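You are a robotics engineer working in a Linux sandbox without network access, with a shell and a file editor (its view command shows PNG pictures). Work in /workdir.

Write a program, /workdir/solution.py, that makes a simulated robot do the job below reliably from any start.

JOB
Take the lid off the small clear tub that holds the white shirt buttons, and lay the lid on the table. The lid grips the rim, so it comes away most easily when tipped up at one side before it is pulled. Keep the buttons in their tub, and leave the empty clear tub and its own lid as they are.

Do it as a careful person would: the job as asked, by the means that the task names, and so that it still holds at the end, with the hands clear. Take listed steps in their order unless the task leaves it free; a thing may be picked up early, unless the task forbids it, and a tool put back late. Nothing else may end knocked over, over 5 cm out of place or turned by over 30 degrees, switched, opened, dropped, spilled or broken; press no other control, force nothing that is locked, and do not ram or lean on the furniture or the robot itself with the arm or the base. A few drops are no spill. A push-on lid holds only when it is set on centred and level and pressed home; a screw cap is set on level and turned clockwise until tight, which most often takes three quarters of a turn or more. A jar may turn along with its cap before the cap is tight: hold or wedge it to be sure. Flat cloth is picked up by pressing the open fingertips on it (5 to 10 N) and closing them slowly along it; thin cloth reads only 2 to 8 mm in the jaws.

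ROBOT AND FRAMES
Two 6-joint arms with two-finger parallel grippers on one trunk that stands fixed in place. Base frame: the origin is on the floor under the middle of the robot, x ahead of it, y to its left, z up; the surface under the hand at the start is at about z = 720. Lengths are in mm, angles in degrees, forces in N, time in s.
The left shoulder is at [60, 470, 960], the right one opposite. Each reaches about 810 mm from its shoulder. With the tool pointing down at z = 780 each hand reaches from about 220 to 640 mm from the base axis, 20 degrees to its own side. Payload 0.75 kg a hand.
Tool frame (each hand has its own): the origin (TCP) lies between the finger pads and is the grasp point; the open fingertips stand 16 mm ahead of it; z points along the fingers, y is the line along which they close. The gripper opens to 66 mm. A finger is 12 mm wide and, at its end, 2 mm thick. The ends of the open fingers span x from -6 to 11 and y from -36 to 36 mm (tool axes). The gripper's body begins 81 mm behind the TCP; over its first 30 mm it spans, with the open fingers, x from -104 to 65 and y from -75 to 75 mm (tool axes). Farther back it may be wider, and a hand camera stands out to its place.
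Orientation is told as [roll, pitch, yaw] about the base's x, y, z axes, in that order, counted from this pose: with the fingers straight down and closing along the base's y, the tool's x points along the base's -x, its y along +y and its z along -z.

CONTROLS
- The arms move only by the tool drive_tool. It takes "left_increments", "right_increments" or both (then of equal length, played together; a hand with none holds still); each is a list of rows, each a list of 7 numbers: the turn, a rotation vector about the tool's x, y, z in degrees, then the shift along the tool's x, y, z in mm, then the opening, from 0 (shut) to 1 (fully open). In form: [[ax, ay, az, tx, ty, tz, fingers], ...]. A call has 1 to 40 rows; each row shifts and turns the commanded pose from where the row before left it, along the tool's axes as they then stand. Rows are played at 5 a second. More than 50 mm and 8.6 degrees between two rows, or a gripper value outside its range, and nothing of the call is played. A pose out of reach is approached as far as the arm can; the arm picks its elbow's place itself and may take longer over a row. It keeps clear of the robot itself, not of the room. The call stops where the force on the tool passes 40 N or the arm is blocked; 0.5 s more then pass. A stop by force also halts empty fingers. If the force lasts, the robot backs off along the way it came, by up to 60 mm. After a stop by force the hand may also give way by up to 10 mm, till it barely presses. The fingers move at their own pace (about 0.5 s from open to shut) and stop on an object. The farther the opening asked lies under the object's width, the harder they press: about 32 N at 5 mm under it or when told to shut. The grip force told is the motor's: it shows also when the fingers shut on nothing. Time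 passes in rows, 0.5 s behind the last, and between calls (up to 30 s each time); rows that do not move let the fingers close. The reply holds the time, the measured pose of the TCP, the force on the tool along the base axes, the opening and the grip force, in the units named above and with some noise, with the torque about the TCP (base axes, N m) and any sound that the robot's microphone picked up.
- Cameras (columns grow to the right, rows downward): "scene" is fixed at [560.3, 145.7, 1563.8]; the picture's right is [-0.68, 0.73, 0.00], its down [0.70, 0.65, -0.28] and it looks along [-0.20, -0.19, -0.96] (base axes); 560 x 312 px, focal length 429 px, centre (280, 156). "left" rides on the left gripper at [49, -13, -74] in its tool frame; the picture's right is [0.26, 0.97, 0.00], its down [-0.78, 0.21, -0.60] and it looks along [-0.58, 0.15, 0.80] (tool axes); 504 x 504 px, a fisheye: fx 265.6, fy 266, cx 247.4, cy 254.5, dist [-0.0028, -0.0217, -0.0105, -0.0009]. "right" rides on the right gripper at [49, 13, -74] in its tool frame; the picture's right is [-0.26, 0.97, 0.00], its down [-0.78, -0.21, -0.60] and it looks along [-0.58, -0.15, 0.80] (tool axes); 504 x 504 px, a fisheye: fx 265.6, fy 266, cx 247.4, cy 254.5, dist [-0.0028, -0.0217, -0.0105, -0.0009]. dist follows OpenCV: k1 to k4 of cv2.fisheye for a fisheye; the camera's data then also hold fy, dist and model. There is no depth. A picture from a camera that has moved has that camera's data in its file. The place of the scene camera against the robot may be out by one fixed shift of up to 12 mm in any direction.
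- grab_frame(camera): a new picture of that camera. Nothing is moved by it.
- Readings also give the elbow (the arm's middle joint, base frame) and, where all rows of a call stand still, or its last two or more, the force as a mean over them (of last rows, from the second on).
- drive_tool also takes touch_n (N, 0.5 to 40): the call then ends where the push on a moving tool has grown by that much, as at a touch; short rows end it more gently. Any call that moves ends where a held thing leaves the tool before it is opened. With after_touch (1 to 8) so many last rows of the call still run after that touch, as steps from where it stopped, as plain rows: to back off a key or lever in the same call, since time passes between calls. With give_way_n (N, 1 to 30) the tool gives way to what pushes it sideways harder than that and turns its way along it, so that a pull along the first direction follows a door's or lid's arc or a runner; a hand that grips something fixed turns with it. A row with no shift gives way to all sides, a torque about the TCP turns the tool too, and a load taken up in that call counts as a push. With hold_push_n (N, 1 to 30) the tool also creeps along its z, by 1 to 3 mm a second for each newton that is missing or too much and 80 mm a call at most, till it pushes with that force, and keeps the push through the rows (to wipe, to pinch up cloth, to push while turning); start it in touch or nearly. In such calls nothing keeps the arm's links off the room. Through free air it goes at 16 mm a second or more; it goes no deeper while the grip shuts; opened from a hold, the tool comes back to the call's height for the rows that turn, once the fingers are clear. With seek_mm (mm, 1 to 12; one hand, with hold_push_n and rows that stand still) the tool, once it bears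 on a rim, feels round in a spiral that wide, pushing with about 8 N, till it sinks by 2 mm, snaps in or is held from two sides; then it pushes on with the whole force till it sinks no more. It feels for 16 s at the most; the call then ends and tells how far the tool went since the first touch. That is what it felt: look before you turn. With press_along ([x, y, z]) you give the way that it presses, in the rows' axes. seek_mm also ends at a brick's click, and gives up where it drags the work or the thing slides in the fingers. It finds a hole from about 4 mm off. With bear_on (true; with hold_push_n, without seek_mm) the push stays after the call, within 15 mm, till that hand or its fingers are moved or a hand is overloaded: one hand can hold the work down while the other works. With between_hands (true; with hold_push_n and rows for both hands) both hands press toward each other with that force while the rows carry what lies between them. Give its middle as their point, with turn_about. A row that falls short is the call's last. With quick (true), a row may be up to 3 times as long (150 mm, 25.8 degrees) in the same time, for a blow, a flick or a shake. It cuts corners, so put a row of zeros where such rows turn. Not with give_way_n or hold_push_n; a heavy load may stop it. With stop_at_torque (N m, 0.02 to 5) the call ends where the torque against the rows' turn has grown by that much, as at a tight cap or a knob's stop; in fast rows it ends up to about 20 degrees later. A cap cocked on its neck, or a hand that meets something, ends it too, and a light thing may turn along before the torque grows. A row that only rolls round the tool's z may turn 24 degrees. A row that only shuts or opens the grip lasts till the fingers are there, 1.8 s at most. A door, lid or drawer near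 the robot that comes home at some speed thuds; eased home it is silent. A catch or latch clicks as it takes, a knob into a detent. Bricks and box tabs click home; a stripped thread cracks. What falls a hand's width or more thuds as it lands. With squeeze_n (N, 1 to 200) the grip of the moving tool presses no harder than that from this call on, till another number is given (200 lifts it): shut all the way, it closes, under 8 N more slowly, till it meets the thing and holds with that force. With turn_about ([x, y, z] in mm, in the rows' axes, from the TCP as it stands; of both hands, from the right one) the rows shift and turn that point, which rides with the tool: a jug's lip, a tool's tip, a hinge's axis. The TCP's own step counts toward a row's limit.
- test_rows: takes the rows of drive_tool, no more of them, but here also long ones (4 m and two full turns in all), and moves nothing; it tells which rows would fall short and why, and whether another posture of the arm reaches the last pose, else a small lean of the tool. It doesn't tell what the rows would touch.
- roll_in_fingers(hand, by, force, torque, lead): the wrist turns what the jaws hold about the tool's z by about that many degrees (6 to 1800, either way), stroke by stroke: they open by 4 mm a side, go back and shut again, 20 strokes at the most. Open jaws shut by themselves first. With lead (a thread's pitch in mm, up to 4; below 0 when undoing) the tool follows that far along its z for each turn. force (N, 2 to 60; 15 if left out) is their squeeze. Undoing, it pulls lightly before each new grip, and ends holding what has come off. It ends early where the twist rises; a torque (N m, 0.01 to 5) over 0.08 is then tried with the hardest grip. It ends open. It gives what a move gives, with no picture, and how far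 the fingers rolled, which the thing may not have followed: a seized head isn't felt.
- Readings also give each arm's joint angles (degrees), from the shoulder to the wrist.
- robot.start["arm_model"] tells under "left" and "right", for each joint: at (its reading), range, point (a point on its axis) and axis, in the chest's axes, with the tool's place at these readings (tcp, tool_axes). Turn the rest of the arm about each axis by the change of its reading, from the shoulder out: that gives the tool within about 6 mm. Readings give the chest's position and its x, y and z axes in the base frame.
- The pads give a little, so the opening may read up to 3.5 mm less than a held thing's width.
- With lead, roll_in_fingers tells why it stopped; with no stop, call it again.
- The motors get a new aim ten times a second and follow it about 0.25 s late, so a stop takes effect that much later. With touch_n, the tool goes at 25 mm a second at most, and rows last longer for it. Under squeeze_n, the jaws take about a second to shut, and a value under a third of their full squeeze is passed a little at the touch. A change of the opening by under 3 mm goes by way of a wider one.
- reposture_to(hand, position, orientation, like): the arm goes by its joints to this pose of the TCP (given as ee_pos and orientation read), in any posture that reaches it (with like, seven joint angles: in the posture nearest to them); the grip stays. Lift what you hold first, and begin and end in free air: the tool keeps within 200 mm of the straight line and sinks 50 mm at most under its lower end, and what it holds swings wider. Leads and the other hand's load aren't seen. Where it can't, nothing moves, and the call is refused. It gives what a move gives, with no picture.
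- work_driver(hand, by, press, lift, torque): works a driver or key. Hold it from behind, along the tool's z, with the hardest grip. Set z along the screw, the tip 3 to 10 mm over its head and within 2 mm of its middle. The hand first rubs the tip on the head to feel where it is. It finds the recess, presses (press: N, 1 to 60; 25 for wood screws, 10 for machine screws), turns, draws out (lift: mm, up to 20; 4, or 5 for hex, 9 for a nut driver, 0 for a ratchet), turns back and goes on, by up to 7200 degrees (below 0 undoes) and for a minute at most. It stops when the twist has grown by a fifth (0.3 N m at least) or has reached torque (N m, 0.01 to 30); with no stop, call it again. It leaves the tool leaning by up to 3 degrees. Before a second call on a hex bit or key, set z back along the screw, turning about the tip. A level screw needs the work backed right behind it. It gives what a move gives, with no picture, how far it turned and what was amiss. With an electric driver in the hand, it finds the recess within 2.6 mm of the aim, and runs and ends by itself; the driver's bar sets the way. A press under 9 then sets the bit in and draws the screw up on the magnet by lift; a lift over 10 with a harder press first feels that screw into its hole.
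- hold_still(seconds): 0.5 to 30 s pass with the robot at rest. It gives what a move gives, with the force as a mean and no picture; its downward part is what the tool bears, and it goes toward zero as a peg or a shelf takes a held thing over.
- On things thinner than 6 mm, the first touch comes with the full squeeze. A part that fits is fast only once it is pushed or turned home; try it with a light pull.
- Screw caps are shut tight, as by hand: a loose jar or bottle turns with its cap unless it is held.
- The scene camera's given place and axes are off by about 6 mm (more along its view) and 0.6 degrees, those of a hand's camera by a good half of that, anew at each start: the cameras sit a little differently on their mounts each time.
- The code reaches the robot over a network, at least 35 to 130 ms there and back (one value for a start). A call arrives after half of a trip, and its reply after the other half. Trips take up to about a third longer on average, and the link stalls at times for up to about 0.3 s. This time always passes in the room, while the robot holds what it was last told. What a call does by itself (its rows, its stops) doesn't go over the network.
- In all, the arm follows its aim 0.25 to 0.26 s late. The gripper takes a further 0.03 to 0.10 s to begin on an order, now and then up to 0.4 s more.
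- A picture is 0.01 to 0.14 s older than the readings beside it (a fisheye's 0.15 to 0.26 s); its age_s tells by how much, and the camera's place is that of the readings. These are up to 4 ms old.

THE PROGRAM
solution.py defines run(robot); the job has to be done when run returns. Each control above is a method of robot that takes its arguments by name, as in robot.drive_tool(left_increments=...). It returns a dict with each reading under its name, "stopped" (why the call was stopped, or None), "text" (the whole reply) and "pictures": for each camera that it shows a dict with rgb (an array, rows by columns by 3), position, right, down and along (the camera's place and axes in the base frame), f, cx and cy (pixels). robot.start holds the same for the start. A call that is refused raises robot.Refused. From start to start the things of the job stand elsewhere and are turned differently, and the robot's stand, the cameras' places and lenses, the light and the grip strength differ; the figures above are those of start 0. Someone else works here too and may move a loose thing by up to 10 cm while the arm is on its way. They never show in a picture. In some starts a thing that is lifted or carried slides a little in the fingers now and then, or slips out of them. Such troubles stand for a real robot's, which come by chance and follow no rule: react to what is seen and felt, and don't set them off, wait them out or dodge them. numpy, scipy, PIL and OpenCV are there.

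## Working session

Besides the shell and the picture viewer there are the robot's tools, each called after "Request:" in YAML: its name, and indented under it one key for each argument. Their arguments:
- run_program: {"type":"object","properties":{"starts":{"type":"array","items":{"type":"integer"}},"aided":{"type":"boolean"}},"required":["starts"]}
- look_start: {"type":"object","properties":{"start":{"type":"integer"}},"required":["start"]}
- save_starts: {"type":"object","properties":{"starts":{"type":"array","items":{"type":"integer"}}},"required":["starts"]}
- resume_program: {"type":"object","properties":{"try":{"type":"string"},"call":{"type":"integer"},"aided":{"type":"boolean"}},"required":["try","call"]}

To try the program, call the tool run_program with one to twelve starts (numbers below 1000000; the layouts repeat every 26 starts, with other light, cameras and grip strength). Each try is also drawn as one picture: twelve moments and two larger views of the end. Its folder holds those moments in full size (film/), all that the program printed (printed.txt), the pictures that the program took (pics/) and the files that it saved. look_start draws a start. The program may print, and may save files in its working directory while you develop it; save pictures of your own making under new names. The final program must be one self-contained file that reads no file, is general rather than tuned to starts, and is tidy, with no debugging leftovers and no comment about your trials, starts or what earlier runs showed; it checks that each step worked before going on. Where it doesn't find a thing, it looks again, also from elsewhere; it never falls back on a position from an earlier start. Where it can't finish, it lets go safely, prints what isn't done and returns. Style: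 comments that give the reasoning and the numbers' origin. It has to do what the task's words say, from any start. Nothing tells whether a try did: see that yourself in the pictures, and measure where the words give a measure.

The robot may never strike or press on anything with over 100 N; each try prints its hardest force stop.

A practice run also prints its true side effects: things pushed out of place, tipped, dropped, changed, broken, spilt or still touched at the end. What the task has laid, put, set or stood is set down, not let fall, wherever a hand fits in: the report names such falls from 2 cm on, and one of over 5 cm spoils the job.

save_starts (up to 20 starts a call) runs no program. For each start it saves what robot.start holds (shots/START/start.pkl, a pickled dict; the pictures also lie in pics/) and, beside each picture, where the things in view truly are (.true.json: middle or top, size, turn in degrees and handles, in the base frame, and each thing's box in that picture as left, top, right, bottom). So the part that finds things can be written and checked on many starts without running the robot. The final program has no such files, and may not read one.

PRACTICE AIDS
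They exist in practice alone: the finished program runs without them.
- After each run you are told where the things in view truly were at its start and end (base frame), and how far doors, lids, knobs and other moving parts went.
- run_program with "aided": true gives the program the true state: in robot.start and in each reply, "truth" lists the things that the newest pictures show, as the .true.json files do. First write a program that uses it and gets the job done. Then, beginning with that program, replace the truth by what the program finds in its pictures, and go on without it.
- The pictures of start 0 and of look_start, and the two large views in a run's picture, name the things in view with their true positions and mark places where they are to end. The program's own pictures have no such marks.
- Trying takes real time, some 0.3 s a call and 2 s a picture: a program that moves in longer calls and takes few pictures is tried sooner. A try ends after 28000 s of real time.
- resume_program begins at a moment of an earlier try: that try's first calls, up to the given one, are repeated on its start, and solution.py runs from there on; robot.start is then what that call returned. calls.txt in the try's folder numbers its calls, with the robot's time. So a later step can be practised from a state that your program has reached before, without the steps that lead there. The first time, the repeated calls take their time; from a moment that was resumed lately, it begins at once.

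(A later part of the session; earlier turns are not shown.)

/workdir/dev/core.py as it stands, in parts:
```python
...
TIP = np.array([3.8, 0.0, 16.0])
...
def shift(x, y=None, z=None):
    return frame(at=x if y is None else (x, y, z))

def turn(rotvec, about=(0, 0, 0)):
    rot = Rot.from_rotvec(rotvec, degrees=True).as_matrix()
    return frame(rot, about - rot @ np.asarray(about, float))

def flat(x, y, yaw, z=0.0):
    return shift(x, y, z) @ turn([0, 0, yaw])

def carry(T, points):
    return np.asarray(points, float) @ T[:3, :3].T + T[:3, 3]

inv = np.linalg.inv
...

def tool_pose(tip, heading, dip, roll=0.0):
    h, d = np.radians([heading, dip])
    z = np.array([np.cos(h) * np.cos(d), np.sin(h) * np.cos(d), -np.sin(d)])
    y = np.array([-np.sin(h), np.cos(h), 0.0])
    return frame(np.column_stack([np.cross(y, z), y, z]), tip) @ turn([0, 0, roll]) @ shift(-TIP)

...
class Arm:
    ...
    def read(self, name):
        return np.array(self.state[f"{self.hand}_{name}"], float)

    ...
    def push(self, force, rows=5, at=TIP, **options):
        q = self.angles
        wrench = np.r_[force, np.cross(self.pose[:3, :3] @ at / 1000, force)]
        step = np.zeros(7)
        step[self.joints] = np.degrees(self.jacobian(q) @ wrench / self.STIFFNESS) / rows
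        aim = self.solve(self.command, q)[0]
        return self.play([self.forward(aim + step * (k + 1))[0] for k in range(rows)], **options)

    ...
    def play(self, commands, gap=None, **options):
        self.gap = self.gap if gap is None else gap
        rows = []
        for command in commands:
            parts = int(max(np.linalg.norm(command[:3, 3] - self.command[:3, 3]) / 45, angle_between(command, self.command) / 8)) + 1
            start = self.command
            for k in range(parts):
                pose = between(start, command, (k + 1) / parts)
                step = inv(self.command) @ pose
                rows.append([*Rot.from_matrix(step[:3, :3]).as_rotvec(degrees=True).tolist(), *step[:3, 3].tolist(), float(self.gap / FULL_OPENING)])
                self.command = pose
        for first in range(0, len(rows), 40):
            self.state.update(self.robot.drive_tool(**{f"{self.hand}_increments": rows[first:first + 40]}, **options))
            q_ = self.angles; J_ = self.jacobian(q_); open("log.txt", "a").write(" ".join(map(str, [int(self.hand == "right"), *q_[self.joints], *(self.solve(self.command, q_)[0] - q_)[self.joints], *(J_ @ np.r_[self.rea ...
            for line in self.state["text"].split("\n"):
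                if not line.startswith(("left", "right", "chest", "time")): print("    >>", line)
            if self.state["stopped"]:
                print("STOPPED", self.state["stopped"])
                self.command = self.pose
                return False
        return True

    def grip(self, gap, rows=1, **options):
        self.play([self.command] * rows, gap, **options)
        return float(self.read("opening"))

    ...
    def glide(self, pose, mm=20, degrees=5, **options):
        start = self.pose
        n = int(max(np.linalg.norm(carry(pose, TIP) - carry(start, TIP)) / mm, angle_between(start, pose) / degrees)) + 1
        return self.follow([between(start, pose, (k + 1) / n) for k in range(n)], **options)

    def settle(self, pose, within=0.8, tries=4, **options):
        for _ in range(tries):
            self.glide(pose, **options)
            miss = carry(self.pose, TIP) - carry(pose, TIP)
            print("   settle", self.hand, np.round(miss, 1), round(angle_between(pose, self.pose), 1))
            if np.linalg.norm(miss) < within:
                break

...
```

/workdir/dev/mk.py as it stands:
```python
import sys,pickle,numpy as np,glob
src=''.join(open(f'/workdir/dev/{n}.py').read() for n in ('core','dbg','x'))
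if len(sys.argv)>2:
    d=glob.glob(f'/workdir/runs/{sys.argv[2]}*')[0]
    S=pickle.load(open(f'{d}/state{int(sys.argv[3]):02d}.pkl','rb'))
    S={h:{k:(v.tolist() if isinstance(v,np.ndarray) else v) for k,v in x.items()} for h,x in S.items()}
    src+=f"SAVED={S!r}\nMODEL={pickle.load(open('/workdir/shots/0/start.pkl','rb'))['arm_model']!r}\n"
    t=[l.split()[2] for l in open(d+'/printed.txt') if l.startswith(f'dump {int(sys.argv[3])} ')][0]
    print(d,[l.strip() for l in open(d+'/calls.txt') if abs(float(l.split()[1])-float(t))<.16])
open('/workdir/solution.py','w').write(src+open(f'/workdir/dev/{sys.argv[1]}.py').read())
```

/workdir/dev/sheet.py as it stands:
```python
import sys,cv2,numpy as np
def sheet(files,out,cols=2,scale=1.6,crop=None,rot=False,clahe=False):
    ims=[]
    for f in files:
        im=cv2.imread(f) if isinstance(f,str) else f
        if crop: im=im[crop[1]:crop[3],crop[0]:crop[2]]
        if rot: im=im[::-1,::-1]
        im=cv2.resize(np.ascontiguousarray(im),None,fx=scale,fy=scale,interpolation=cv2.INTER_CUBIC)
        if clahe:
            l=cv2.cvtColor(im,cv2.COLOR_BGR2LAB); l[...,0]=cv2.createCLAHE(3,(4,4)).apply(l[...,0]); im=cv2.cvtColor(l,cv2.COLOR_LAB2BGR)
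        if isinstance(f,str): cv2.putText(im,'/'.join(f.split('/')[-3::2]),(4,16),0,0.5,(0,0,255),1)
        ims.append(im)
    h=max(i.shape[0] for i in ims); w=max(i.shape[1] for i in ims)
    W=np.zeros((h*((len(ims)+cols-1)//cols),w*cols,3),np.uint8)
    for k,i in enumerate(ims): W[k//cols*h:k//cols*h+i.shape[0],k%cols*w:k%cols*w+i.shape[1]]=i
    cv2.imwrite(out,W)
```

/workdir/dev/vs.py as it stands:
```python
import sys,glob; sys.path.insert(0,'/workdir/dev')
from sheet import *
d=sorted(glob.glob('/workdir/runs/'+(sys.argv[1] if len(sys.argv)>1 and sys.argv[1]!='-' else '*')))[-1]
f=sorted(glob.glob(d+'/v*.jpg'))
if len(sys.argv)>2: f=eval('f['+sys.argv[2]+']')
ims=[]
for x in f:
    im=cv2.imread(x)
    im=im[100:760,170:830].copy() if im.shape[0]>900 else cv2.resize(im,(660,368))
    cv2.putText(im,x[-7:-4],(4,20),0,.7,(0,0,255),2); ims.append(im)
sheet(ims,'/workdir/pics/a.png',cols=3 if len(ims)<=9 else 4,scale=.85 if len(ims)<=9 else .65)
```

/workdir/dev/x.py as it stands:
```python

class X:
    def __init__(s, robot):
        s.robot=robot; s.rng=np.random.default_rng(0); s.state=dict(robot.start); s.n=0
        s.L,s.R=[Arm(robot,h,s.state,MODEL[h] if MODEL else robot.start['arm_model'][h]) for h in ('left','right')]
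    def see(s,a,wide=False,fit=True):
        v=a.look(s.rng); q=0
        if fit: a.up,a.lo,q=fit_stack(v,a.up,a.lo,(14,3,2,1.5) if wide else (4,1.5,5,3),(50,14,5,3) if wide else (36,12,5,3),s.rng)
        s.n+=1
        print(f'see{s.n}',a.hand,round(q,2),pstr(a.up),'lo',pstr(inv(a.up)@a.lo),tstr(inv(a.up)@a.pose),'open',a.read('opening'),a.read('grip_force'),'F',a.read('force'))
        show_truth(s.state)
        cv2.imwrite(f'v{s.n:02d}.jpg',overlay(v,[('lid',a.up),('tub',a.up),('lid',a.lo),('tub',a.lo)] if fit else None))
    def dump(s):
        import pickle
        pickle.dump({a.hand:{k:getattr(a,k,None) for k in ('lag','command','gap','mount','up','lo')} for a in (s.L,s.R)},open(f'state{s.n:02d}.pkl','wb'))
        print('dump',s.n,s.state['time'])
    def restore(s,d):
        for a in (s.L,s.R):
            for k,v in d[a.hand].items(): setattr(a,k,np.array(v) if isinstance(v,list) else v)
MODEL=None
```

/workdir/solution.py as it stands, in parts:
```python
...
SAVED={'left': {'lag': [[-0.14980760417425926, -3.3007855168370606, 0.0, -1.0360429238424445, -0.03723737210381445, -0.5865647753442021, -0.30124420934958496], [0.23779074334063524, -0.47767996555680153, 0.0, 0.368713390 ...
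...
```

View /workdir/pics/a.png

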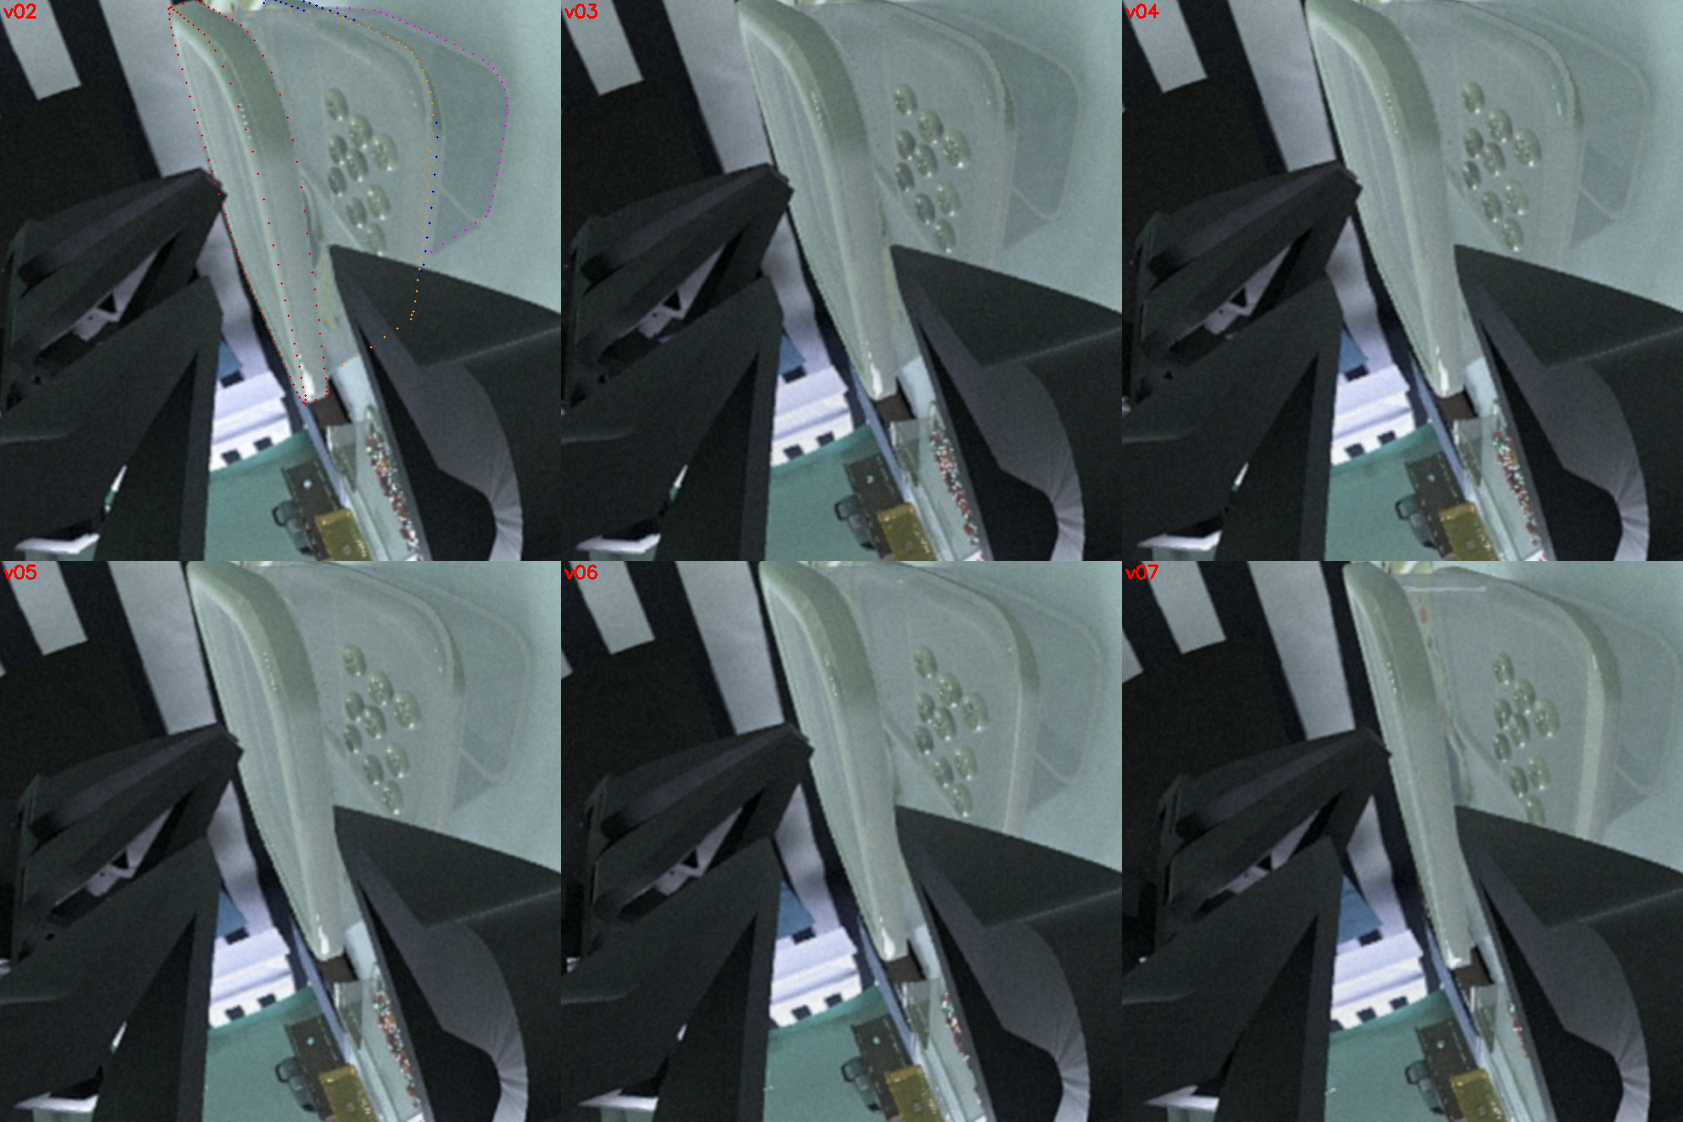

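```bash
cd /workdir && cat >> dev/x.py <<'EOF'
def true_pose(state,name='shirt button tub'):
    t=[t for t in state['truth'] if t['name']==name]
    return flat(t[0]['centre'][0],t[0]['centre'][1],t[0]['yaw'],762) if t else None
def corners(a,U):
    g=float(a.read('opening'))/2
    return carry(inv(U)@a.pose,[[x,y,16] for y in (-g,g) for x in (-1.35,9)])
EOF
cat > dev/e9.py <<'EOF'
def run(robot):
    x=X(robot); L,R=x.L,x.R; x.restore(SAVED)
    x.see(R); E=R.up@inv(true_pose(x.state))
    def low(px,z): return R.up@tool_pose([px+5.7,-12,z+21.3],10,15,-90)
    R.glide(low(-58,20)); R.grip(44)
    for z in (3,10,17,24,30,38):
        w=-(32+.26*z)
        R.settle(low(w-12,z),mm=5,tries=2); x.see(R)
        R.settle(low(w-6,z),mm=3,tries=1)
        R.glide(low(w+4,z),mm=2,learn=False); x.see(R)
        c=corners(R,R.up); c2=corners(R,E@true_pose(x.state)); k=c[:,2].argsort()[:2]
        print('PROBE',z,c[k].ravel(),'truth',c2[k].ravel())
        R.glide(low(-55,z),mm=5,learn=False)
EOF
python3 dev/mk.py e9 011 2
```

```text
/workdir/runs/011_start0 ['34 48.2 s drive_tool', '35 48.3 s grab_frame']
```

Request:
resume_program:
  try: "runs/011_start0"
  call: 35
  aided: true

```text
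start 0: the program ran to its end; ended at 122 s after 45 calls; force stops 1, the hardest at 40 N; side effects: none; picture: runs/012_start0/film.png
truly, at the start (base frame, mm): shirt button tub middle [560.0, 79.0, 782.0], turned 0.0 degrees; white table top [570.0, 165.0, 720.0], turned -90.0 degrees; shirt button tub lid middle [560.0, 79.0, 801.0], turned 0.0 degrees; 12.5 mm flower button middle [506.0, 403.0, 730.0], turned 52.0 degrees; 15 mm domed button middle [486.0, 411.0, 727.0], turned -26.0 degrees; 15 mm domed button middle [499.0, 412.0, 729.0], turned 84.0 degrees; 12.5 mm button middle [508.0, 415.0, 730.0], turned -54.0 degrees; 15 mm button middle [498.0, 424.0, 730.0], turned 48.0 degrees; 10 mm button middle [486.0, 430.0, 728.0], turned -159.0 degrees; 15 mm flower button middle [515.0, 426.0, 730.0], turned 102.0 degrees; 12.5 mm flower button middle [486.0, 442.0, 728.0], turned -63.0 degrees; sorting tub lid middle [590.0, 80.0, 758.0], turned -90.0 degrees; 15 mm flower button middle [519.0, 437.0, 733.0], turned -81.0 degrees; 12.5 mm flower button middle [495.0, 440.0, 726.0], turned 36.0 degrees; mixed button tub middle [543.0, 433.0, 745.0], turned -93.0 degrees; 12.5 mm domed button middle [504.0, 446.0, 730.0], turned 135.0 degrees
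truly, at the end (base frame, mm): shirt button tub middle [587.0, 95.0, 782.0], turned 6.0 degrees; shirt button tub lid middle [587.0, 95.0, 801.0], turned 6.0 degrees; 11 mm shirt button middle [569.0, 95.0, 766.0], turned -1.0 degrees; 11 mm shirt button middle [587.0, 92.0, 766.0], turned 63.0 degrees; 11 mm shirt button middle [583.0, 77.0, 766.0], turned 80.0 degrees; 11 mm shirt button middle [565.0, 74.0, 766.0], turned 2.0 degrees; 11 mm shirt button middle [569.0, 113.0, 766.0], turned 1.0 degrees; 11 mm shirt button middle [587.0, 114.0, 766.0], turned 55.0 degrees; sorting tub lid middle [586.0, 88.0, 759.0], turned -92.0 degrees; 11 mm shirt button middle [603.0, 97.0, 766.0], turned 46.0 degrees; 11 mm shirt button middle [602.0, 78.0, 766.0], turned 47.0 degrees; 11 mm shirt button middle [607.0, 113.0, 766.0], turned 87.0 degrees; sorting tub middle [586.0, 88.0, 740.0], turned -92.0 degrees; floral offcut middle [873.0, 197.0, 721.0], its own corners [[889.0, 463.0, 720.0], [669.0, 377.0, 720.0], [765.0, 52.0, 727.0], [1026.0, 119.0, 720.0]], 66% lying open; 15 mm domed button middle [486.0, 411.0, 727.0], turned -26.0 degrees; mixed button tub middle [543.0, 433.0, 745.0], turned -93.0 degrees
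8  34.2] truth [-39.2 -15.6  34.9 -41.   -5.4  35. ]
UNREACHABLE 2.2497343972595534
    >> stops so far: 1, the hardest at 40 N
    >> stops so far: 1, the hardest at 40 N
   settle right [0.7 1.2 0.7] 0.3
    >> stops so far: 1, the hardest at 40 N
   settle right [ 1.7  2.6 16.1] 1.5
see10 right 0.3 [574.5  85.  766.7] [ 0.8 -0.5  0.9] lo [  7.2  -4.5 -42. ] [ 0.   0.  84.8] tip [-45.5  -7.9  70.9] head 10.5 dip 16.0 open 43.9 0.0 F [ 14.6  28.2 -11.9]
      T: tub [578, 93, 782] y3 t0 | tub lid [578, 93, 801] y3 t0 | sorting tub [586, 88, 740] y-92 t0 | sorting tub lid [586, 88, 759] y-92 t0
UNREACHABLE 2.325475788279619
UNREACHABLE 8.390102172100903
    >> stops so far: 1, the hardest at 40 N
   settle right [-0.3  1.8  7.1] 0.7
UNREACHABLE 4.559968231846747
UNREACHABLE 8.219741795611064
UNREACHABLE 11.866581918089365
UNREACHABLE 15.500677041234026
UNREACHABLE 19.12220920445148
UNREACHABLE 22.731354346585647
UNREACHABLE 26.328282590321656
    >> stops so far: 1, the hardest at 40 N
see11 right 0.28 [578.5  87.3 767.8] [ 1.  -0.8  2.1] lo [  3.5  -5.  -42. ] [ 0.   0.  83.6] tip [-31.6 -10.1  77.4] head 8.9 dip 13.7 open 43.9 0.1 F [-12.5 -20.2   4.7]
      T: tub [582, 93, 782] y5 t0 | tub lid [582, 93, 801] y5 t0 | sorting tub [586, 88, 740] y-92 t0 | sorting tub lid [586, 88, 759] y-92 t0
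PROBE 30 [-36.  -15.5  56.  -37.6  -5.3  56.2] truth [-36.1 -14.5  54.4 -37.4  -4.2  54.5]
    >> stops so far: 1, the hardest at 40 N
    >> stops so far: 1, the hardest at 40 N
   settle right [ 1.3  1.3 10. ] 1.1
    >> stops so far: 1, the hardest at 40 N
   settle right [ 0.2 -0.3 -1.1] 0.2
see12 right 0.35 [577.1  86.6 768.2] [ 1.7 -0.4  2.5] lo [  3.4  -5.5 -42. ] [ 0.   0.  83.4] tip [-47.1 -10.8  57.6] head 9.5 dip 14.9 open 43.9 0.0 F [-12.3 -25.1   9.3]
      T: tub [582, 93, 782] y5 t0 | tub lid [582, 93, 801] y5 t0 | sorting tub [586, 88, 740] y-92 t0 | sorting tub lid [586, 88, 759] y-92 t0
    >> stops so far: 1, the hardest at 40 N
   settle right [0.9 0.3 4.7] 0.3
    >> stops so far: 1, the hardest at 40 N
see13 right 0.34 [582.   88.6 767.7] [ 1.7 -0.3  4.3] lo [ -1.   -6.6 -42. ] [ 0.   0.  81.5] tip [-38.3 -12.6  59. ] head 8.1 dip 14.8 open 43.9 0.1 F [-15.2 -24.7   8.8]
      T: tub [587, 95, 782] y6 t0 | tub lid [587, 95, 801] y6 t0 | sorting tub [586, 88, 740] y-92 t0 | sorting tub lid [586, 88, 759] y-92 t0
PROBE 38 [-44.6  -8.5  37.8 -43.1 -18.7  37.8] truth [-45.4  -9.4  36.2 -44.  -19.6  36.2]
    >> stops so far: 1, the hardest at 40 N
```

```bash
cd /workdir && dev/pp | grep -B2 PROBE; dev/pp | grep '>>'
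```

```text
see3 right 0.35 [551.3 81.7 768.5] [ 1.7 1.1 -1.8] tip [-34.2 -3.8 54.7] head 10.9 dip 12.7 open 44.1 0.7 F [ 7.2 15.2 -3.1]
 T: tub [558, 88, 783] y0 t2 | tub lid [558, 88, 802] y0 t2 | S [588, 87, 740] y-90 t0 | S lid [588, 87, 759] y-90 t0
PROBE 3 [-38.2 -8.9 33. -40.1 1.3 33.4] truth [-39.8 -10.4 33.4 -41.6 -0.2 33.9]
--
see5 right 0.37 [559.3 83.4 769.8] [1.7 3. 0.6] tip [-35. -7.4 56.3] head 8.7 dip 10.3 open 44.3 1.3 F [ -9.8 -13.1 -1.2]
 T: tub [566, 90, 784] y2 t4 | tub lid [568, 90, 803] y2 t4 | S [588, 88, 740] y-91 t0 | S lid [588, 88, 759] y-91 t0
PROBE 10 [-38.2 -12.7 34.4 -39.8 -2.5 34.6] truth [-38.5 -14.4 37.3 -40. -4.2 37.6]
--
see7 right 0.36 [568.4 85.7 768.9] [1.8 1.1 2.5] tip [-35.2 -8.9 55.4] head 8.7 dip 12.7 open 44.1 0.4 F [-15.1 -24.9 8.9]
 T: tub [574, 92, 783] y4 t2 | tub lid [574, 92, 802] y4 t2 | S [587, 87, 740] y-91 t0 | S lid [587, 87, 759] y-91 t0
PROBE 17 [-39.2 -14.5 33.8 -40.7 -4.3 33.9] truth [-39.8 -15.7 34.5 -41.3 -5.5 34.6]
--
see9 right 0.36 [571.2 86.4 768.6] [1.1 1.5 0.9] tip [-34.7 -9.4 55.9] head 10.8 dip 12.5 open 44.5 1.6 F [-19.4 -28.6 8.1]
 T: tub [577, 93, 783] y3 t2 | tub lid [578, 93, 802] y3 t2 | S [587, 88, 740] y-92 t1 | S lid [587, 88, 759] y-92 t1
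PROBE 24 [-38.6 -15. 34.1 -40.5 -4.8 34.2] truth [-39.2 -15.6 34.9 -41. -5.4 35. ]
--
see11 right 0.28 [578.5 87.3 767.8] [ 1. -0.8 2.1] tip [-31.6 -10.1 77.4] head 8.9 dip 13.7 open 43.9 0.1 F [-12.5 -20.2 4.7]
 T: tub [582, 93, 782] y5 t0 | tub lid [582, 93, 801] y5 t0 | S [586, 88, 740] y-92 t0 | S lid [586, 88, 759] y-92 t0
PROBE 30 [-36. -15.5 56. -37.6 -5.3 56.2] truth [-36.1 -14.5 54.4 -37.4 -4.2 54.5]
--
see13 right 0.34 [582. 88.6 767.7] [ 1.7 -0.3 4.3] tip [-38.3 -12.6 59. ] head 8.1 dip 14.8 open 43.9 0.1 F [-15.2 -24.7 8.8]
 T: tub [587, 95, 782] y6 t0 | tub lid [587, 95, 801] y6 t0 | S [586, 88, 740] y-92 t0 | S lid [586, 88, 759] y-92 t0
PROBE 38 [-44.6 -8.5 37.8 -43.1 -18.7 37.8] truth [-45.4 -9.4 36.2 -44. -19.6 36.2]
 >> stops so far: 1, the hardest at 40 N
 >> stopped in row 15 (right hand): the force on the tool passed its limit at 40 N (the readings are from after the stop); the commanded pose is now the measured one
 >> stops so far: 1, the hardest at 40 N
 >> stops so far: 1, the hardest at 40 N
 >> stops so far: 1, the hardest at 40 N
 >> stops so far: 1, the hardest at 40 N
 >> stops so far: 1, the hardest at 40 N
 >> stops so far: 1, the hardest at 40 N
 >> stops so far: 1, the hardest at 40 N
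 >> stops so far: 1, the hardest at 40 N
 >> stops so far: 1, the hardest at 40 N
 >> stops so far: 1, the hardest at 40 N
 >> stops so far: 1, the hardest at 40 N
 >> stops so far: 1, the hardest at 40 N
 >> stops so far: 1, the hardest at 40 N
 >> stops so far: 1, the hardest at 40 N
 >> stops so far: 1, the hardest at 40 N
 >> stops so far: 1, the hardest at 40 N
 >> stops so far: 1, the hardest at 40 N
 >> stops so far: 1, the hardest at 40 N
 >> stops so far: 1, the hardest at 40 N
 >> stops so far: 1, the hardest at 40 N
 >> stops so far: 1, the hardest at 40 N
 >> stops so far: 1, the hardest at 40 N
 >> stops so far: 1, the hardest at 40 N
 >> stops so far: 1, the hardest at 40 N
 >> stops so far: 1, the hardest at 40 N
 >> stops so far: 1, the hardest at 40 N
```

```bash
cd /workdir && sed -i 's/if not line.startswith(("left", "right", "chest", "time"))/if not line.startswith(("left", "right", "chest", "time", "stops so far"))/' dev/core.py && cat > dev/e9.py <<'EOF'
def run(robot):
    x=X(robot); L,R=x.L,x.R; x.restore(SAVED)
    x.see(R); E=R.up@inv(true_pose(x.state))
    def low(px,z): return R.up@tool_pose([px+2.3,-8,z+21.3],32,15,-90)
    R.glide(low(-58,20)); R.grip(44)
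    for z in (3,10,17,24,29):
        w=-(32+.2*z)
        R.settle(low(w-14,z),mm=5,tries=2); x.see(R)
        R.settle(low(w-6,z),mm=3,tries=1)
        R.glide(low(w+4,z),mm=2,learn=False); x.see(R)
        c=corners(R,R.up); c2=corners(R,E@true_pose(x.state)); k=c[:,2].argsort()[:2]
        print('PROBE',z,c[k].ravel(),'truth',c2[k].ravel())
        R.glide(low(-52,z),mm=5,learn=False)
EOF
python3 dev/mk.py e9 011 2
```

```text
/workdir/runs/011_start0 ['34 48.2 s drive_tool', '35 48.3 s grab_frame']
```

Request:
resume_program:
  try: "runs/011_start0"
  call: 35
  aided: true

```text
start 0: the program ran to its end; ended at 100 s after 38 calls; force stops 0; side effects: shirt button tub/cap is still touched; picture: runs/013_start0/film.png
truly, at the start (base frame, mm): shirt button tub middle [560.0, 79.0, 782.0], turned 0.0 degrees; white table top [570.0, 165.0, 720.0], turned -90.0 degrees; shirt button tub lid middle [560.0, 79.0, 801.0], turned 0.0 degrees; 12.5 mm flower button middle [506.0, 403.0, 730.0], turned 52.0 degrees; 15 mm domed button middle [486.0, 411.0, 727.0], turned -26.0 degrees; 15 mm domed button middle [499.0, 412.0, 729.0], turned 84.0 degrees; 12.5 mm button middle [508.0, 415.0, 730.0], turned -54.0 degrees; 15 mm button middle [498.0, 424.0, 730.0], turned 48.0 degrees; 10 mm button middle [486.0, 430.0, 728.0], turned -159.0 degrees; 15 mm flower button middle [515.0, 426.0, 730.0], turned 102.0 degrees; 12.5 mm flower button middle [486.0, 442.0, 728.0], turned -63.0 degrees; sorting tub lid middle [590.0, 80.0, 758.0], turned -90.0 degrees; 15 mm flower button middle [519.0, 437.0, 733.0], turned -81.0 degrees; 12.5 mm flower button middle [495.0, 440.0, 726.0], turned 36.0 degrees; mixed button tub middle [543.0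, 433.0, 745.0], turned -93.0 degrees; 12.5 mm domed button middle [504.0, 446.0, 730.0], turned 135.0 degrees
truly, at the end (base frame, mm): shirt button tub middle [556.0, 86.0, 781.0], turned 0.0 degrees; white table top [570.0, 165.0, 720.0], turned -90.0 degrees; shirt button tub lid middle [556.0, 86.0, 800.0], turned 0.0 degrees; 11 mm shirt button middle [569.0, 86.0, 765.0], turned 41.0 degrees; 11 mm shirt button middle [572.0, 101.0, 765.0], turned 82.0 degrees; 11 mm shirt button middle [555.0, 84.0, 765.0], turned 58.0 degrees; 11 mm shirt button middle [557.0, 104.0, 765.0], turned 50.0 degrees; 11 mm shirt button middle [567.0, 68.0, 765.0], turned 41.0 degrees; 11 mm shirt button middle [552.0, 70.0, 765.0], turned 74.0 degrees; sorting tub lid middle [587.0, 86.0, 758.0], turned -90.0 degrees; 11 mm shirt button middle [542.0, 89.0, 765.0], turned -8.0 degrees; 11 mm shirt button middle [543.0, 105.0, 765.0], turned -5.0 degrees; 11 mm shirt button middle [537.0, 70.0, 765.0], turned -4.0 degrees; sorting tub middle [587.0, 86.0, 740.0], turned -90.0 degrees; floral offcut middle [873.0, 197.0, 721.0], its own corners [[889.0, 463.0, 720.0], [669.0, 377.0, 720.0], [765.0, 52.0, 727.0], [1026.0, 119.0, 720.0]], 66% lying open; mixed button tub middle [543.0, 433.0, 745.0], turned -93.0 degrees
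1.7   9.3]
   settle right [-0.1  0.6  1.8] 0.5
   settle right [ 0.5 -1.   0.9] 0.4
see6 right 0.33 [550.2  83.5 771.3] [ 2.1 -0.4 -3.8] lo [ 32.6   1.6 -42. ] [ 0.   0.  92.1] tip [-44.3 -10.9  38.6] head 34.7 dip 14.7 open 43.9 0.0 F [  9.5  17.4 -12.2]
      T: tub [555, 86, 781] y0 t0 | tub lid [555, 86, 800] y0 t0 | sorting tub [586, 85, 740] y-90 t0 | sorting tub lid [586, 85, 758] y-90 t0
   settle right [-1.6 -0.1 -0.6] 0.3
see7 right 0.33 [551.8  83.5 770.6] [ 2.1 -0.5 -1.6] lo [ 31.2  -0.5 -42. ] [ 0.   0.  89.5] tip [-33.1  -5.3  37.1] head 30.0 dip 15.1 open 44.1 0.9 F [-15.3 -21.2   9.8]
      T: tub [555, 86, 782] y0 t0 | tub lid [555, 86, 800] y0 t0 | sorting tub [587, 85, 740] y-90 t0 | sorting tub lid [587, 85, 758] y-90 t0
PROBE 17 [-35.5 -12.7  15.8 -40.7  -3.7  15.8] truth [-34.5 -10.6  17.1 -39.7  -1.6  17.1]
   settle right [0.3 0.4 1.5] 0.8
   settle right [1.1 0.4 0.7] 0.4
see8 right 0.33 [552.   84.4 771.2] [ 2.4 -0.4 -1.6] lo [ 31.2  -0.3 -42. ] [ 0.   0.  89.9] tip [-47.6  -8.2  45.4] head 31.7 dip 15.1 open 43.9 0.1 F [ -9.  -18.1   9.3]
      T: tub [555, 86, 781] y0 t0 | tub lid [555, 86, 800] y0 t0 | sorting tub [587, 85, 740] y-90 t0 | sorting tub lid [587, 85, 758] y-90 t0
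   settle right [-0.5  0.4 -0.7] 0.4
see9 right 0.34 [551.7  84.6 771.1] [ 2.3 -0.6 -1.3] lo [ 31.   -0.6 -42. ] [ 0.   0.  89.4] tip [-34.5  -5.8  43.3] head 32.2 dip 15.2 open 44.1 0.0 F [-16.2 -17.8   9.1]
      T: tub [555, 86, 782] y0 t0 | tub lid [555, 86, 800] y0 t0 | sorting tub [587, 85, 740] y-90 t0 | sorting tub lid [587, 85, 758] y-90 t0
PROBE 24 [-42.   -4.7  21.9 -36.5 -13.4  22. ] truth [-41.2  -1.7  23.7 -35.6 -10.4  23.7]
   settle right [ 0.4  0.8 -0.1] 0.3
   settle right [ 2.1 -0.7  1.2] 0.1
see10 right 0.37 [552.2  85.1 771.3] [ 2.4 -0.4 -1.6] lo [ 31.5  -0.6 -42. ] [ 0.   0.  89.9] tip [-47.9  -9.2  51.2] head 32.3 dip 14.8 open 43.9 0.1 F [ 10.3  17.6 -13. ]
      T: tub [555, 86, 781] y0 t0 | tub lid [555, 86, 800] y0 t0 | sorting tub [587, 86, 740] y-90 t0 | sorting tub lid [587, 86, 758] y-90 t0
   settle right [-0.6 -1.4 -1.7] 0.0
see11 right 0.35 [551.8  84.8 771.1] [ 2.3 -0.3 -1.7] lo [ 31.5  -0.5 -42. ] [ 0.  0. 90.] tip [-35.3  -5.1  48.4] head 32.6 dip 15.0 open 44.1 0.6 F [-15.7 -19.6   8.2]
      T: tub [556, 86, 782] y0 t0 | tub lid [556, 86, 800] y0 t0 | sorting tub [587, 86, 740] y-90 t0 | sorting tub lid [587, 86, 758] y-90 t0
PROBE 29 [-37.3 -12.6  27.1 -42.9  -3.9  27.1] truth [-37.3  -9.2  28.9 -42.9  -0.4  29. ]
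```

```bash
cd /workdir && dev/pp | grep -B1 PROBE; dev/pp | grep -E '>>|UNRE'
```

```text
 T: tub [555, 85, 782] y0 t0 | tub lid [555, 85, 800] y0 t0 | S [586, 84, 740] y-90 t0 | S lid [586, 84, 758] y-90 t0
PROBE 3 [-38.5 -4.2 0.9 -32.9 -12.9 0.9] truth [-37.7 -1.4 2.5 -32.1 -10.1 2.5]
--
 T: tub [555, 85, 782] y0 t0 | tub lid [555, 85, 800] y0 t0 | S [586, 85, 740] y-90 t0 | S lid [586, 85, 758] y-90 t0
PROBE 10 [-40. -6.1 7.9 -34.6 -15. 7.9] truth [-38.6 -2.9 9.3 -33.1 -11.7 9.3]
--
 T: tub [555, 86, 782] y0 t0 | tub lid [555, 86, 800] y0 t0 | S [587, 85, 740] y-90 t0 | S lid [587, 85, 758] y-90 t0
PROBE 17 [-35.5 -12.7 15.8 -40.7 -3.7 15.8] truth [-34.5 -10.6 17.1 -39.7 -1.6 17.1]
--
 T: tub [555, 86, 782] y0 t0 | tub lid [555, 86, 800] y0 t0 | S [587, 85, 740] y-90 t0 | S lid [587, 85, 758] y-90 t0
PROBE 24 [-42. -4.7 21.9 -36.5 -13.4 22. ] truth [-41.2 -1.7 23.7 -35.6 -10.4 23.7]
--
 T: tub [556, 86, 782] y0 t0 | tub lid [556, 86, 800] y0 t0 | S [587, 86, 740] y-90 t0 | S lid [587, 86, 758] y-90 t0
PROBE 29 [-37.3 -12.6 27.1 -42.9 -3.9 27.1] truth [-37.3 -9.2 28.9 -42.9 -0.4 29. ]
```

```bash
cd /workdir && python3 - <<'EOF'
s=open('dev/core.py').read()
s=s.replace("def tool_pose(tip, heading, dip, roll=0.0):","def tool_pose(tip, heading, dip, roll=0.0, point=TIP):").replace("@ turn([0, 0, roll]) @ shift(-TIP)","@ turn([0, 0, roll]) @ shift(-np.asarray(point))")
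open('dev/core.py','w').write(s)
EOF
cat >> dev/x.py <<'EOF'
def rep(x,tag=''):
    L,R=x.L,x.R
    print(' ',tag,'L',corners(L,L.up)[[0,2]].ravel(),L.read('force'),'R',corners(R,R.up)[[2,0]].ravel(),R.read('force'),'g',R.read('opening'),R.read('grip_force'))
EOF
cat > dev/e10.py <<'EOF'
def run(robot):
    x=X(robot); L,R=x.L,x.R; x.restore(SAVED)
    def lp(y,z): return L.up@tool_pose([0,y,z],-90,30,0,[-1.35,0,16])
    def rp(y,z,px=0): return R.up@tool_pose([px,y,z],55,12,-45,[-1.35,5,16])
    L.settle(lp(62,16),tries=1); L.grip(34)
    R.settle(rp(-85,16,-10),tries=1); x.see(R)
    L.settle(lp(52,16),mm=3,tries=3); x.see(L)
    R.grip(8)
    R.settle(rp(-60,16,-4),mm=5,tries=2); x.see(R); x.dump()
    R.glide(rp(-46,16),mm=2,learn=False); rep(x); x.see(L,fit=False); x.dump()
    for k in range(2):
        L.push([0,-7,0]); rep(x,'L')
        R.push([0,7,0]); rep(x,'R')
    x.see(L,fit=False); x.see(R,fit=False); x.dump()
    for g in (12,16,20,24,28):
        R.play([R.command@shift(0,-1,0),R.command@shift(0,-2,0)],g); rep(x,g); x.see(R,fit=False)
    x.dump()
EOF
python3 dev/mk.py e10 006 4
```

```text
/workdir/runs/006_start0 ['7 13.9 s drive_tool', '8 14.0 s grab_frame']
```

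Request:
resume_program:
  try: "runs/006_start0"
  call: 8
  aided: true

```text
start 0: the program ran to its end; ended at 45 s after 29 calls; force stops 0; side effects: shirt button tub is still touched; shirt button tub/cap is still touched; picture: runs/014_start0/film.png
truly, at the start (base frame, mm): shirt button tub middle [560.0, 79.0, 782.0], turned 0.0 degrees; white table top [570.0, 165.0, 720.0], turned -90.0 degrees; shirt button tub lid middle [560.0, 79.0, 801.0], turned 0.0 degrees; 12.5 mm flower button middle [506.0, 403.0, 730.0], turned 52.0 degrees; 15 mm domed button middle [486.0, 411.0, 727.0], turned -26.0 degrees; 15 mm domed button middle [499.0, 412.0, 729.0], turned 84.0 degrees; 12.5 mm button middle [508.0, 415.0, 730.0], turned -54.0 degrees; 15 mm button middle [498.0, 424.0, 730.0], turned 48.0 degrees; 10 mm button middle [486.0, 430.0, 728.0], turned -159.0 degrees; 15 mm flower button middle [515.0, 426.0, 730.0], turned 102.0 degrees; 12.5 mm flower button middle [486.0, 442.0, 728.0], turned -63.0 degrees; sorting tub lid middle [590.0, 80.0, 758.0], turned -90.0 degrees; 15 mm flower button middle [519.0, 437.0, 733.0], turned -81.0 degrees; 12.5 mm flower button middle [495.0, 440.0, 726.0], turned 36.0 degrees; mixed button tub middle [543.0, 433.0, 745.0], turned -93.0 degrees; 12.5 mm domed button middle [504.0, 446.0, 730.0], turned 135.0 degrees
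truly, at the end (base frame, mm): shirt button tub middle [555.0, 81.0, 782.0], turned -2.0 degrees; white table top [570.0, 165.0, 720.0], turned -90.0 degrees; 11 mm shirt button middle [557.0, 99.0, 766.0], turned 48.0 degrees; 11 mm shirt button middle [544.0, 100.0, 766.0], turned -8.0 degrees; 11 mm shirt button middle [566.0, 63.0, 766.0], turned 37.0 degrees; 11 mm shirt button middle [551.0, 66.0, 766.0], turned 70.0 degrees; 11 mm shirt button middle [572.0, 95.0, 767.0], turned 79.0 degrees; shirt button tub lid middle [555.0, 82.0, 801.0], turned -1.0 degrees; 11 mm shirt button middle [555.0, 79.0, 766.0], turned 54.0 degrees; 11 mm shirt button middle [568.0, 80.0, 767.0], turned 37.0 degrees; sorting tub lid middle [587.0, 83.0, 760.0], turned -91.0 degrees; sorting tub middle [588.0, 83.0, 740.0], turned -89.0 degrees; mixed button tub middle [543.0, 433.0, 745.0], turned -93.0 degrees; mixed button tub lid middle [547.0, 437.0, 723.0], turned -93.0 degrees; floral offcut middle [873.0, 197.0, 721.0], its own corners [[889.0, 463.0, 720.0], [669.0, 377.0, 720.0], [765.0, 52.0, 727.0], [1026.0, 119.0, 720.0]], 66% lying open; scale middle [383.0, -260.0, 729.0], turned -87.0 degrees
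2.7 -45.8  15.1] head 55.5 dip 11.6 open 6.8 0.0 F [ -4.4 -25.9   7.3]
      T: tub [556, 81, 783] y-1 t1 | tub lid [556, 81, 802] y-1 t1 | sorting tub [590, 83, 740] y-89 t0 | sorting tub lid [589, 82, 760] y-90 t1
dump 6 38.1
  12 L [-19.6  50.4  15.7  14.9  49.1  15.8] [-1.9 20.9  4.4] R [ -4.4 -40.3  16.    3.  -43.5  23.6] [ -6.  -25.9   7.3] g 11.0 0.0
see7 right 0 [549.4  81.2 775.5] [ 3.7 -0.3  1.5] lo [ 34.   6. -42.] [ 0.   0.  88.6] tip [  1.9 -44.5  16.2] head 55.7 dip 11.4 open 11.0 0.0 F [ -6.  -25.9   7.3]
      T: tub [555, 81, 783] y-2 t2 | tub lid [555, 82, 802] y-2 t2 | sorting tub [589, 83, 740] y-89 t0 | sorting tub lid [588, 83, 761] y-90 t2
  16 L [-20.   50.3  15.7  14.6  48.8  15.8] [-1.1 21.1  5.5] R [ -5.  -39.6  15.3   4.6 -43.7  25.2] [ -8.5 -28.4   5.2] g 14.4 0.0
see8 right 0 [549.4  81.2 775.5] [ 3.7 -0.3  1.5] lo [ 34.   6. -42.] [ 0.   0.  88.6] tip [  2.4 -44.3  16.7] head 55.9 dip 11.4 open 14.4 0.0 F [ -8.5 -28.4   5.2]
      T: tub [555, 82, 782] y-2 t2 | tub lid [554, 82, 801] y-2 t2 | sorting tub [588, 83, 740] y-90 t0 | sorting tub lid [588, 83, 760] y-91 t2
    >> heard: pop
  20 L [-20.2  50.1  15.7  14.3  48.6  15.8] [-1.5 21.1  5.5] R [ -5.8 -39.4  14.4   6.7 -44.7  27.2] [ -7.6 -26.4   4.7] g 18.7 0.1
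see9 right 0 [549.4  81.2 775.5] [ 3.7 -0.3  1.5] lo [ 34.   6. -42.] [ 0.   0.  88.6] tip [  3.  -44.7  17.2] head 56.0 dip 11.5 open 18.7 0.1 F [ -7.6 -26.4   4.7]
      T: tub [555, 82, 782] y-2 t2 | tub lid [554, 82, 801] y-2 t2 | sorting tub [588, 83, 740] y-89 t0 | sorting tub lid [588, 83, 760] y-91 t2
    >> heard: snap
  24 L [-20.2  50.1  15.7  14.4  48.6  15.8] [-0.5 21.2  4.9] R [ -5.6 -39.3  14.1   9.2 -45.6  29.2] [ -5.9 -24.2   2.6] g 22.1 0.1
see10 right 0 [549.4  81.2 775.5] [ 3.7 -0.3  1.5] lo [ 34.   6. -42.] [ 0.   0.  88.6] tip [  4.3 -45.   18. ] head 55.9 dip 11.4 open 22.1 0.1 F [ -5.9 -24.2   2.6]
      T: tub [555, 82, 782] y-2 t2 | tub lid [555, 83, 801] y-1 t2 | sorting tub [588, 83, 740] y-89 t0 | sorting tub lid [588, 83, 760] y-90 t2
  28 L [-20.3  50.   15.7  14.2  48.5  15.8] [-0.3 19.8  4.7] R [ -6.6 -39.5  12.5  11.2 -47.   30.6] [  0.1 -18.9   2.2] g 26.5 0.0
see11 right 0 [549.4  81.2 775.5] [ 3.7 -0.3  1.5] lo [ 34.   6. -42.] [ 0.   0.  88.6] tip [  4.9 -45.8  17.9] head 56.1 dip 11.6 open 26.5 0.0 F [  0.1 -18.9   2.2]
      T: tub [555, 81, 782] y-2 t2 | tub lid [555, 82, 801] y-1 t2 | sorting tub [588, 83, 740] y-89 t0 | sorting tub lid [587, 83, 760] y-91 t2
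dump 11 44.4
```

```bash
cd /workdir && dev/pp | head -20; python3 dev/vs.py - 2:11
```

```text
see1 right 0.33 [548.9 85.5 777.3] [3.4 0.5 0.4] tip [ -1. -90.1 13.5] head 53.9 dip 11.8 open 66.1 0.1 F [-12. -9.9 9.4]
 T: tub [560, 79, 782] y0 t0 | tub lid [560, 79, 801] y0 t0 | S [590, 80, 740] y-90 t0 | S lid [590, 80, 758] y-90 t0
see2 left 0.46 [554.8 77.6 749.2] [3.2 3.1 2.7] tip [ 1.2 54.8 10.5] head -90.7 dip 30.0 open 34.0 0.1 F [-15. 4.3 5. ]
 T: tub [560, 78, 782] y0 t0 | tub lid [560, 78, 801] y0 t0 | S [590, 80, 740] y-90 t0 | S lid [590, 80, 758] y-90 t0
see3 right 0.39 [549.4 81.2 775.5] [ 3.7 -0.3 1.5] tip [ 1.8 -59.4 17.7] head 53.7 dip 12.6 open 7.7 0.0 F [-11.5 -11.2 9.2]
 T: tub [560, 78, 782] y0 t0 | tub lid [560, 78, 801] y0 t0 | S [590, 80, 740] y-90 t0 | S lid [590, 80, 758] y-90 t0
dump 3 28.2
 L [-13.7 54.6 14.6 20.3 54.3 14.5] [-6.9 3.6 4.4] R [ 1.1 -47.2 15.7 6.2 -49.4 21. ] [-15.6 -15.5 10.3] g 7.7 0.0
see4 left 0 [554.8 77.6 749.2] [3.2 3.1 2.7] tip [ 3.3 57. 10.1] head -90.6 dip 30.0 open 34.0 0.3 F [-6.9 3.6 4.4]
 T: tub [562, 81, 782] y0 t0 | tub lid [562, 81, 800] y0 t0 | S [592, 83, 740] y-90 t0 | S lid [592, 83, 758] y-90 t0
dump 4 31.4
 L L [-18.7 49.2 16. 15.3 48.3 15.9] [-7.9 9.7 4.2] R [ 5.7 -51.9 15.3 10.8 -54.1 20.6] [-12.5 -15.1 9.8] g 7.6 0.0
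 R L [-17.2 51.1 15.7 17.2 50.3 15.6] [-6. 11.7 4.8] R [ -0.2 -45.6 14.7 4.8 -47.7 19.8] [-13.3 -23.6 11.3] g 7.4 0.1
 L L [-18.1 50.2 16.5 16.3 49.3 16.2] [-10.6 21.4 5.8] R [ 0. -45.3 14.8 4.8 -47.4 19.8] [-11. -22.1 10.5] g 7.2 0.1
 R L [-19.1 50.4 15.9 15.5 49.4 15.6] [-8.7 22.2 5.3] R [ -2.1 -42.2 16.4 2.4 -44.1 21. ] [ -4.4 -25.9 7.3] g 6.8 0.0
see5 left 0 [554.8 77.6 749.2] [3.2 3.1 2.7] tip [-1.8 52.5 11.3] head -92.0 dip 29.8 open 34.6 1.5 F [-8.7 22.2 5.3]
 T: tub [557, 81, 783] y-1 t1 | tub lid [556, 81, 802] y-1 t1 | S [590, 82, 740] y-89 t0 | S lid [589, 82, 760] y-89 t1
see6 right 0 [549.4 81.2 775.5] [ 3.7 -0.3 1.5] tip [ 2.7 -45.8 15.1] head 55.5 dip 11.6 open 6.8 0.0 F [ -4.4 -25.9 7.3]
 T: tub [556, 81, 783] y-1 t1 | tub lid [556, 81, 802] y-1 t1 | S [590, 83, 740] y-89 t0 | S lid [589, 82, 760] y-90 t1
dump 6 38.1
```

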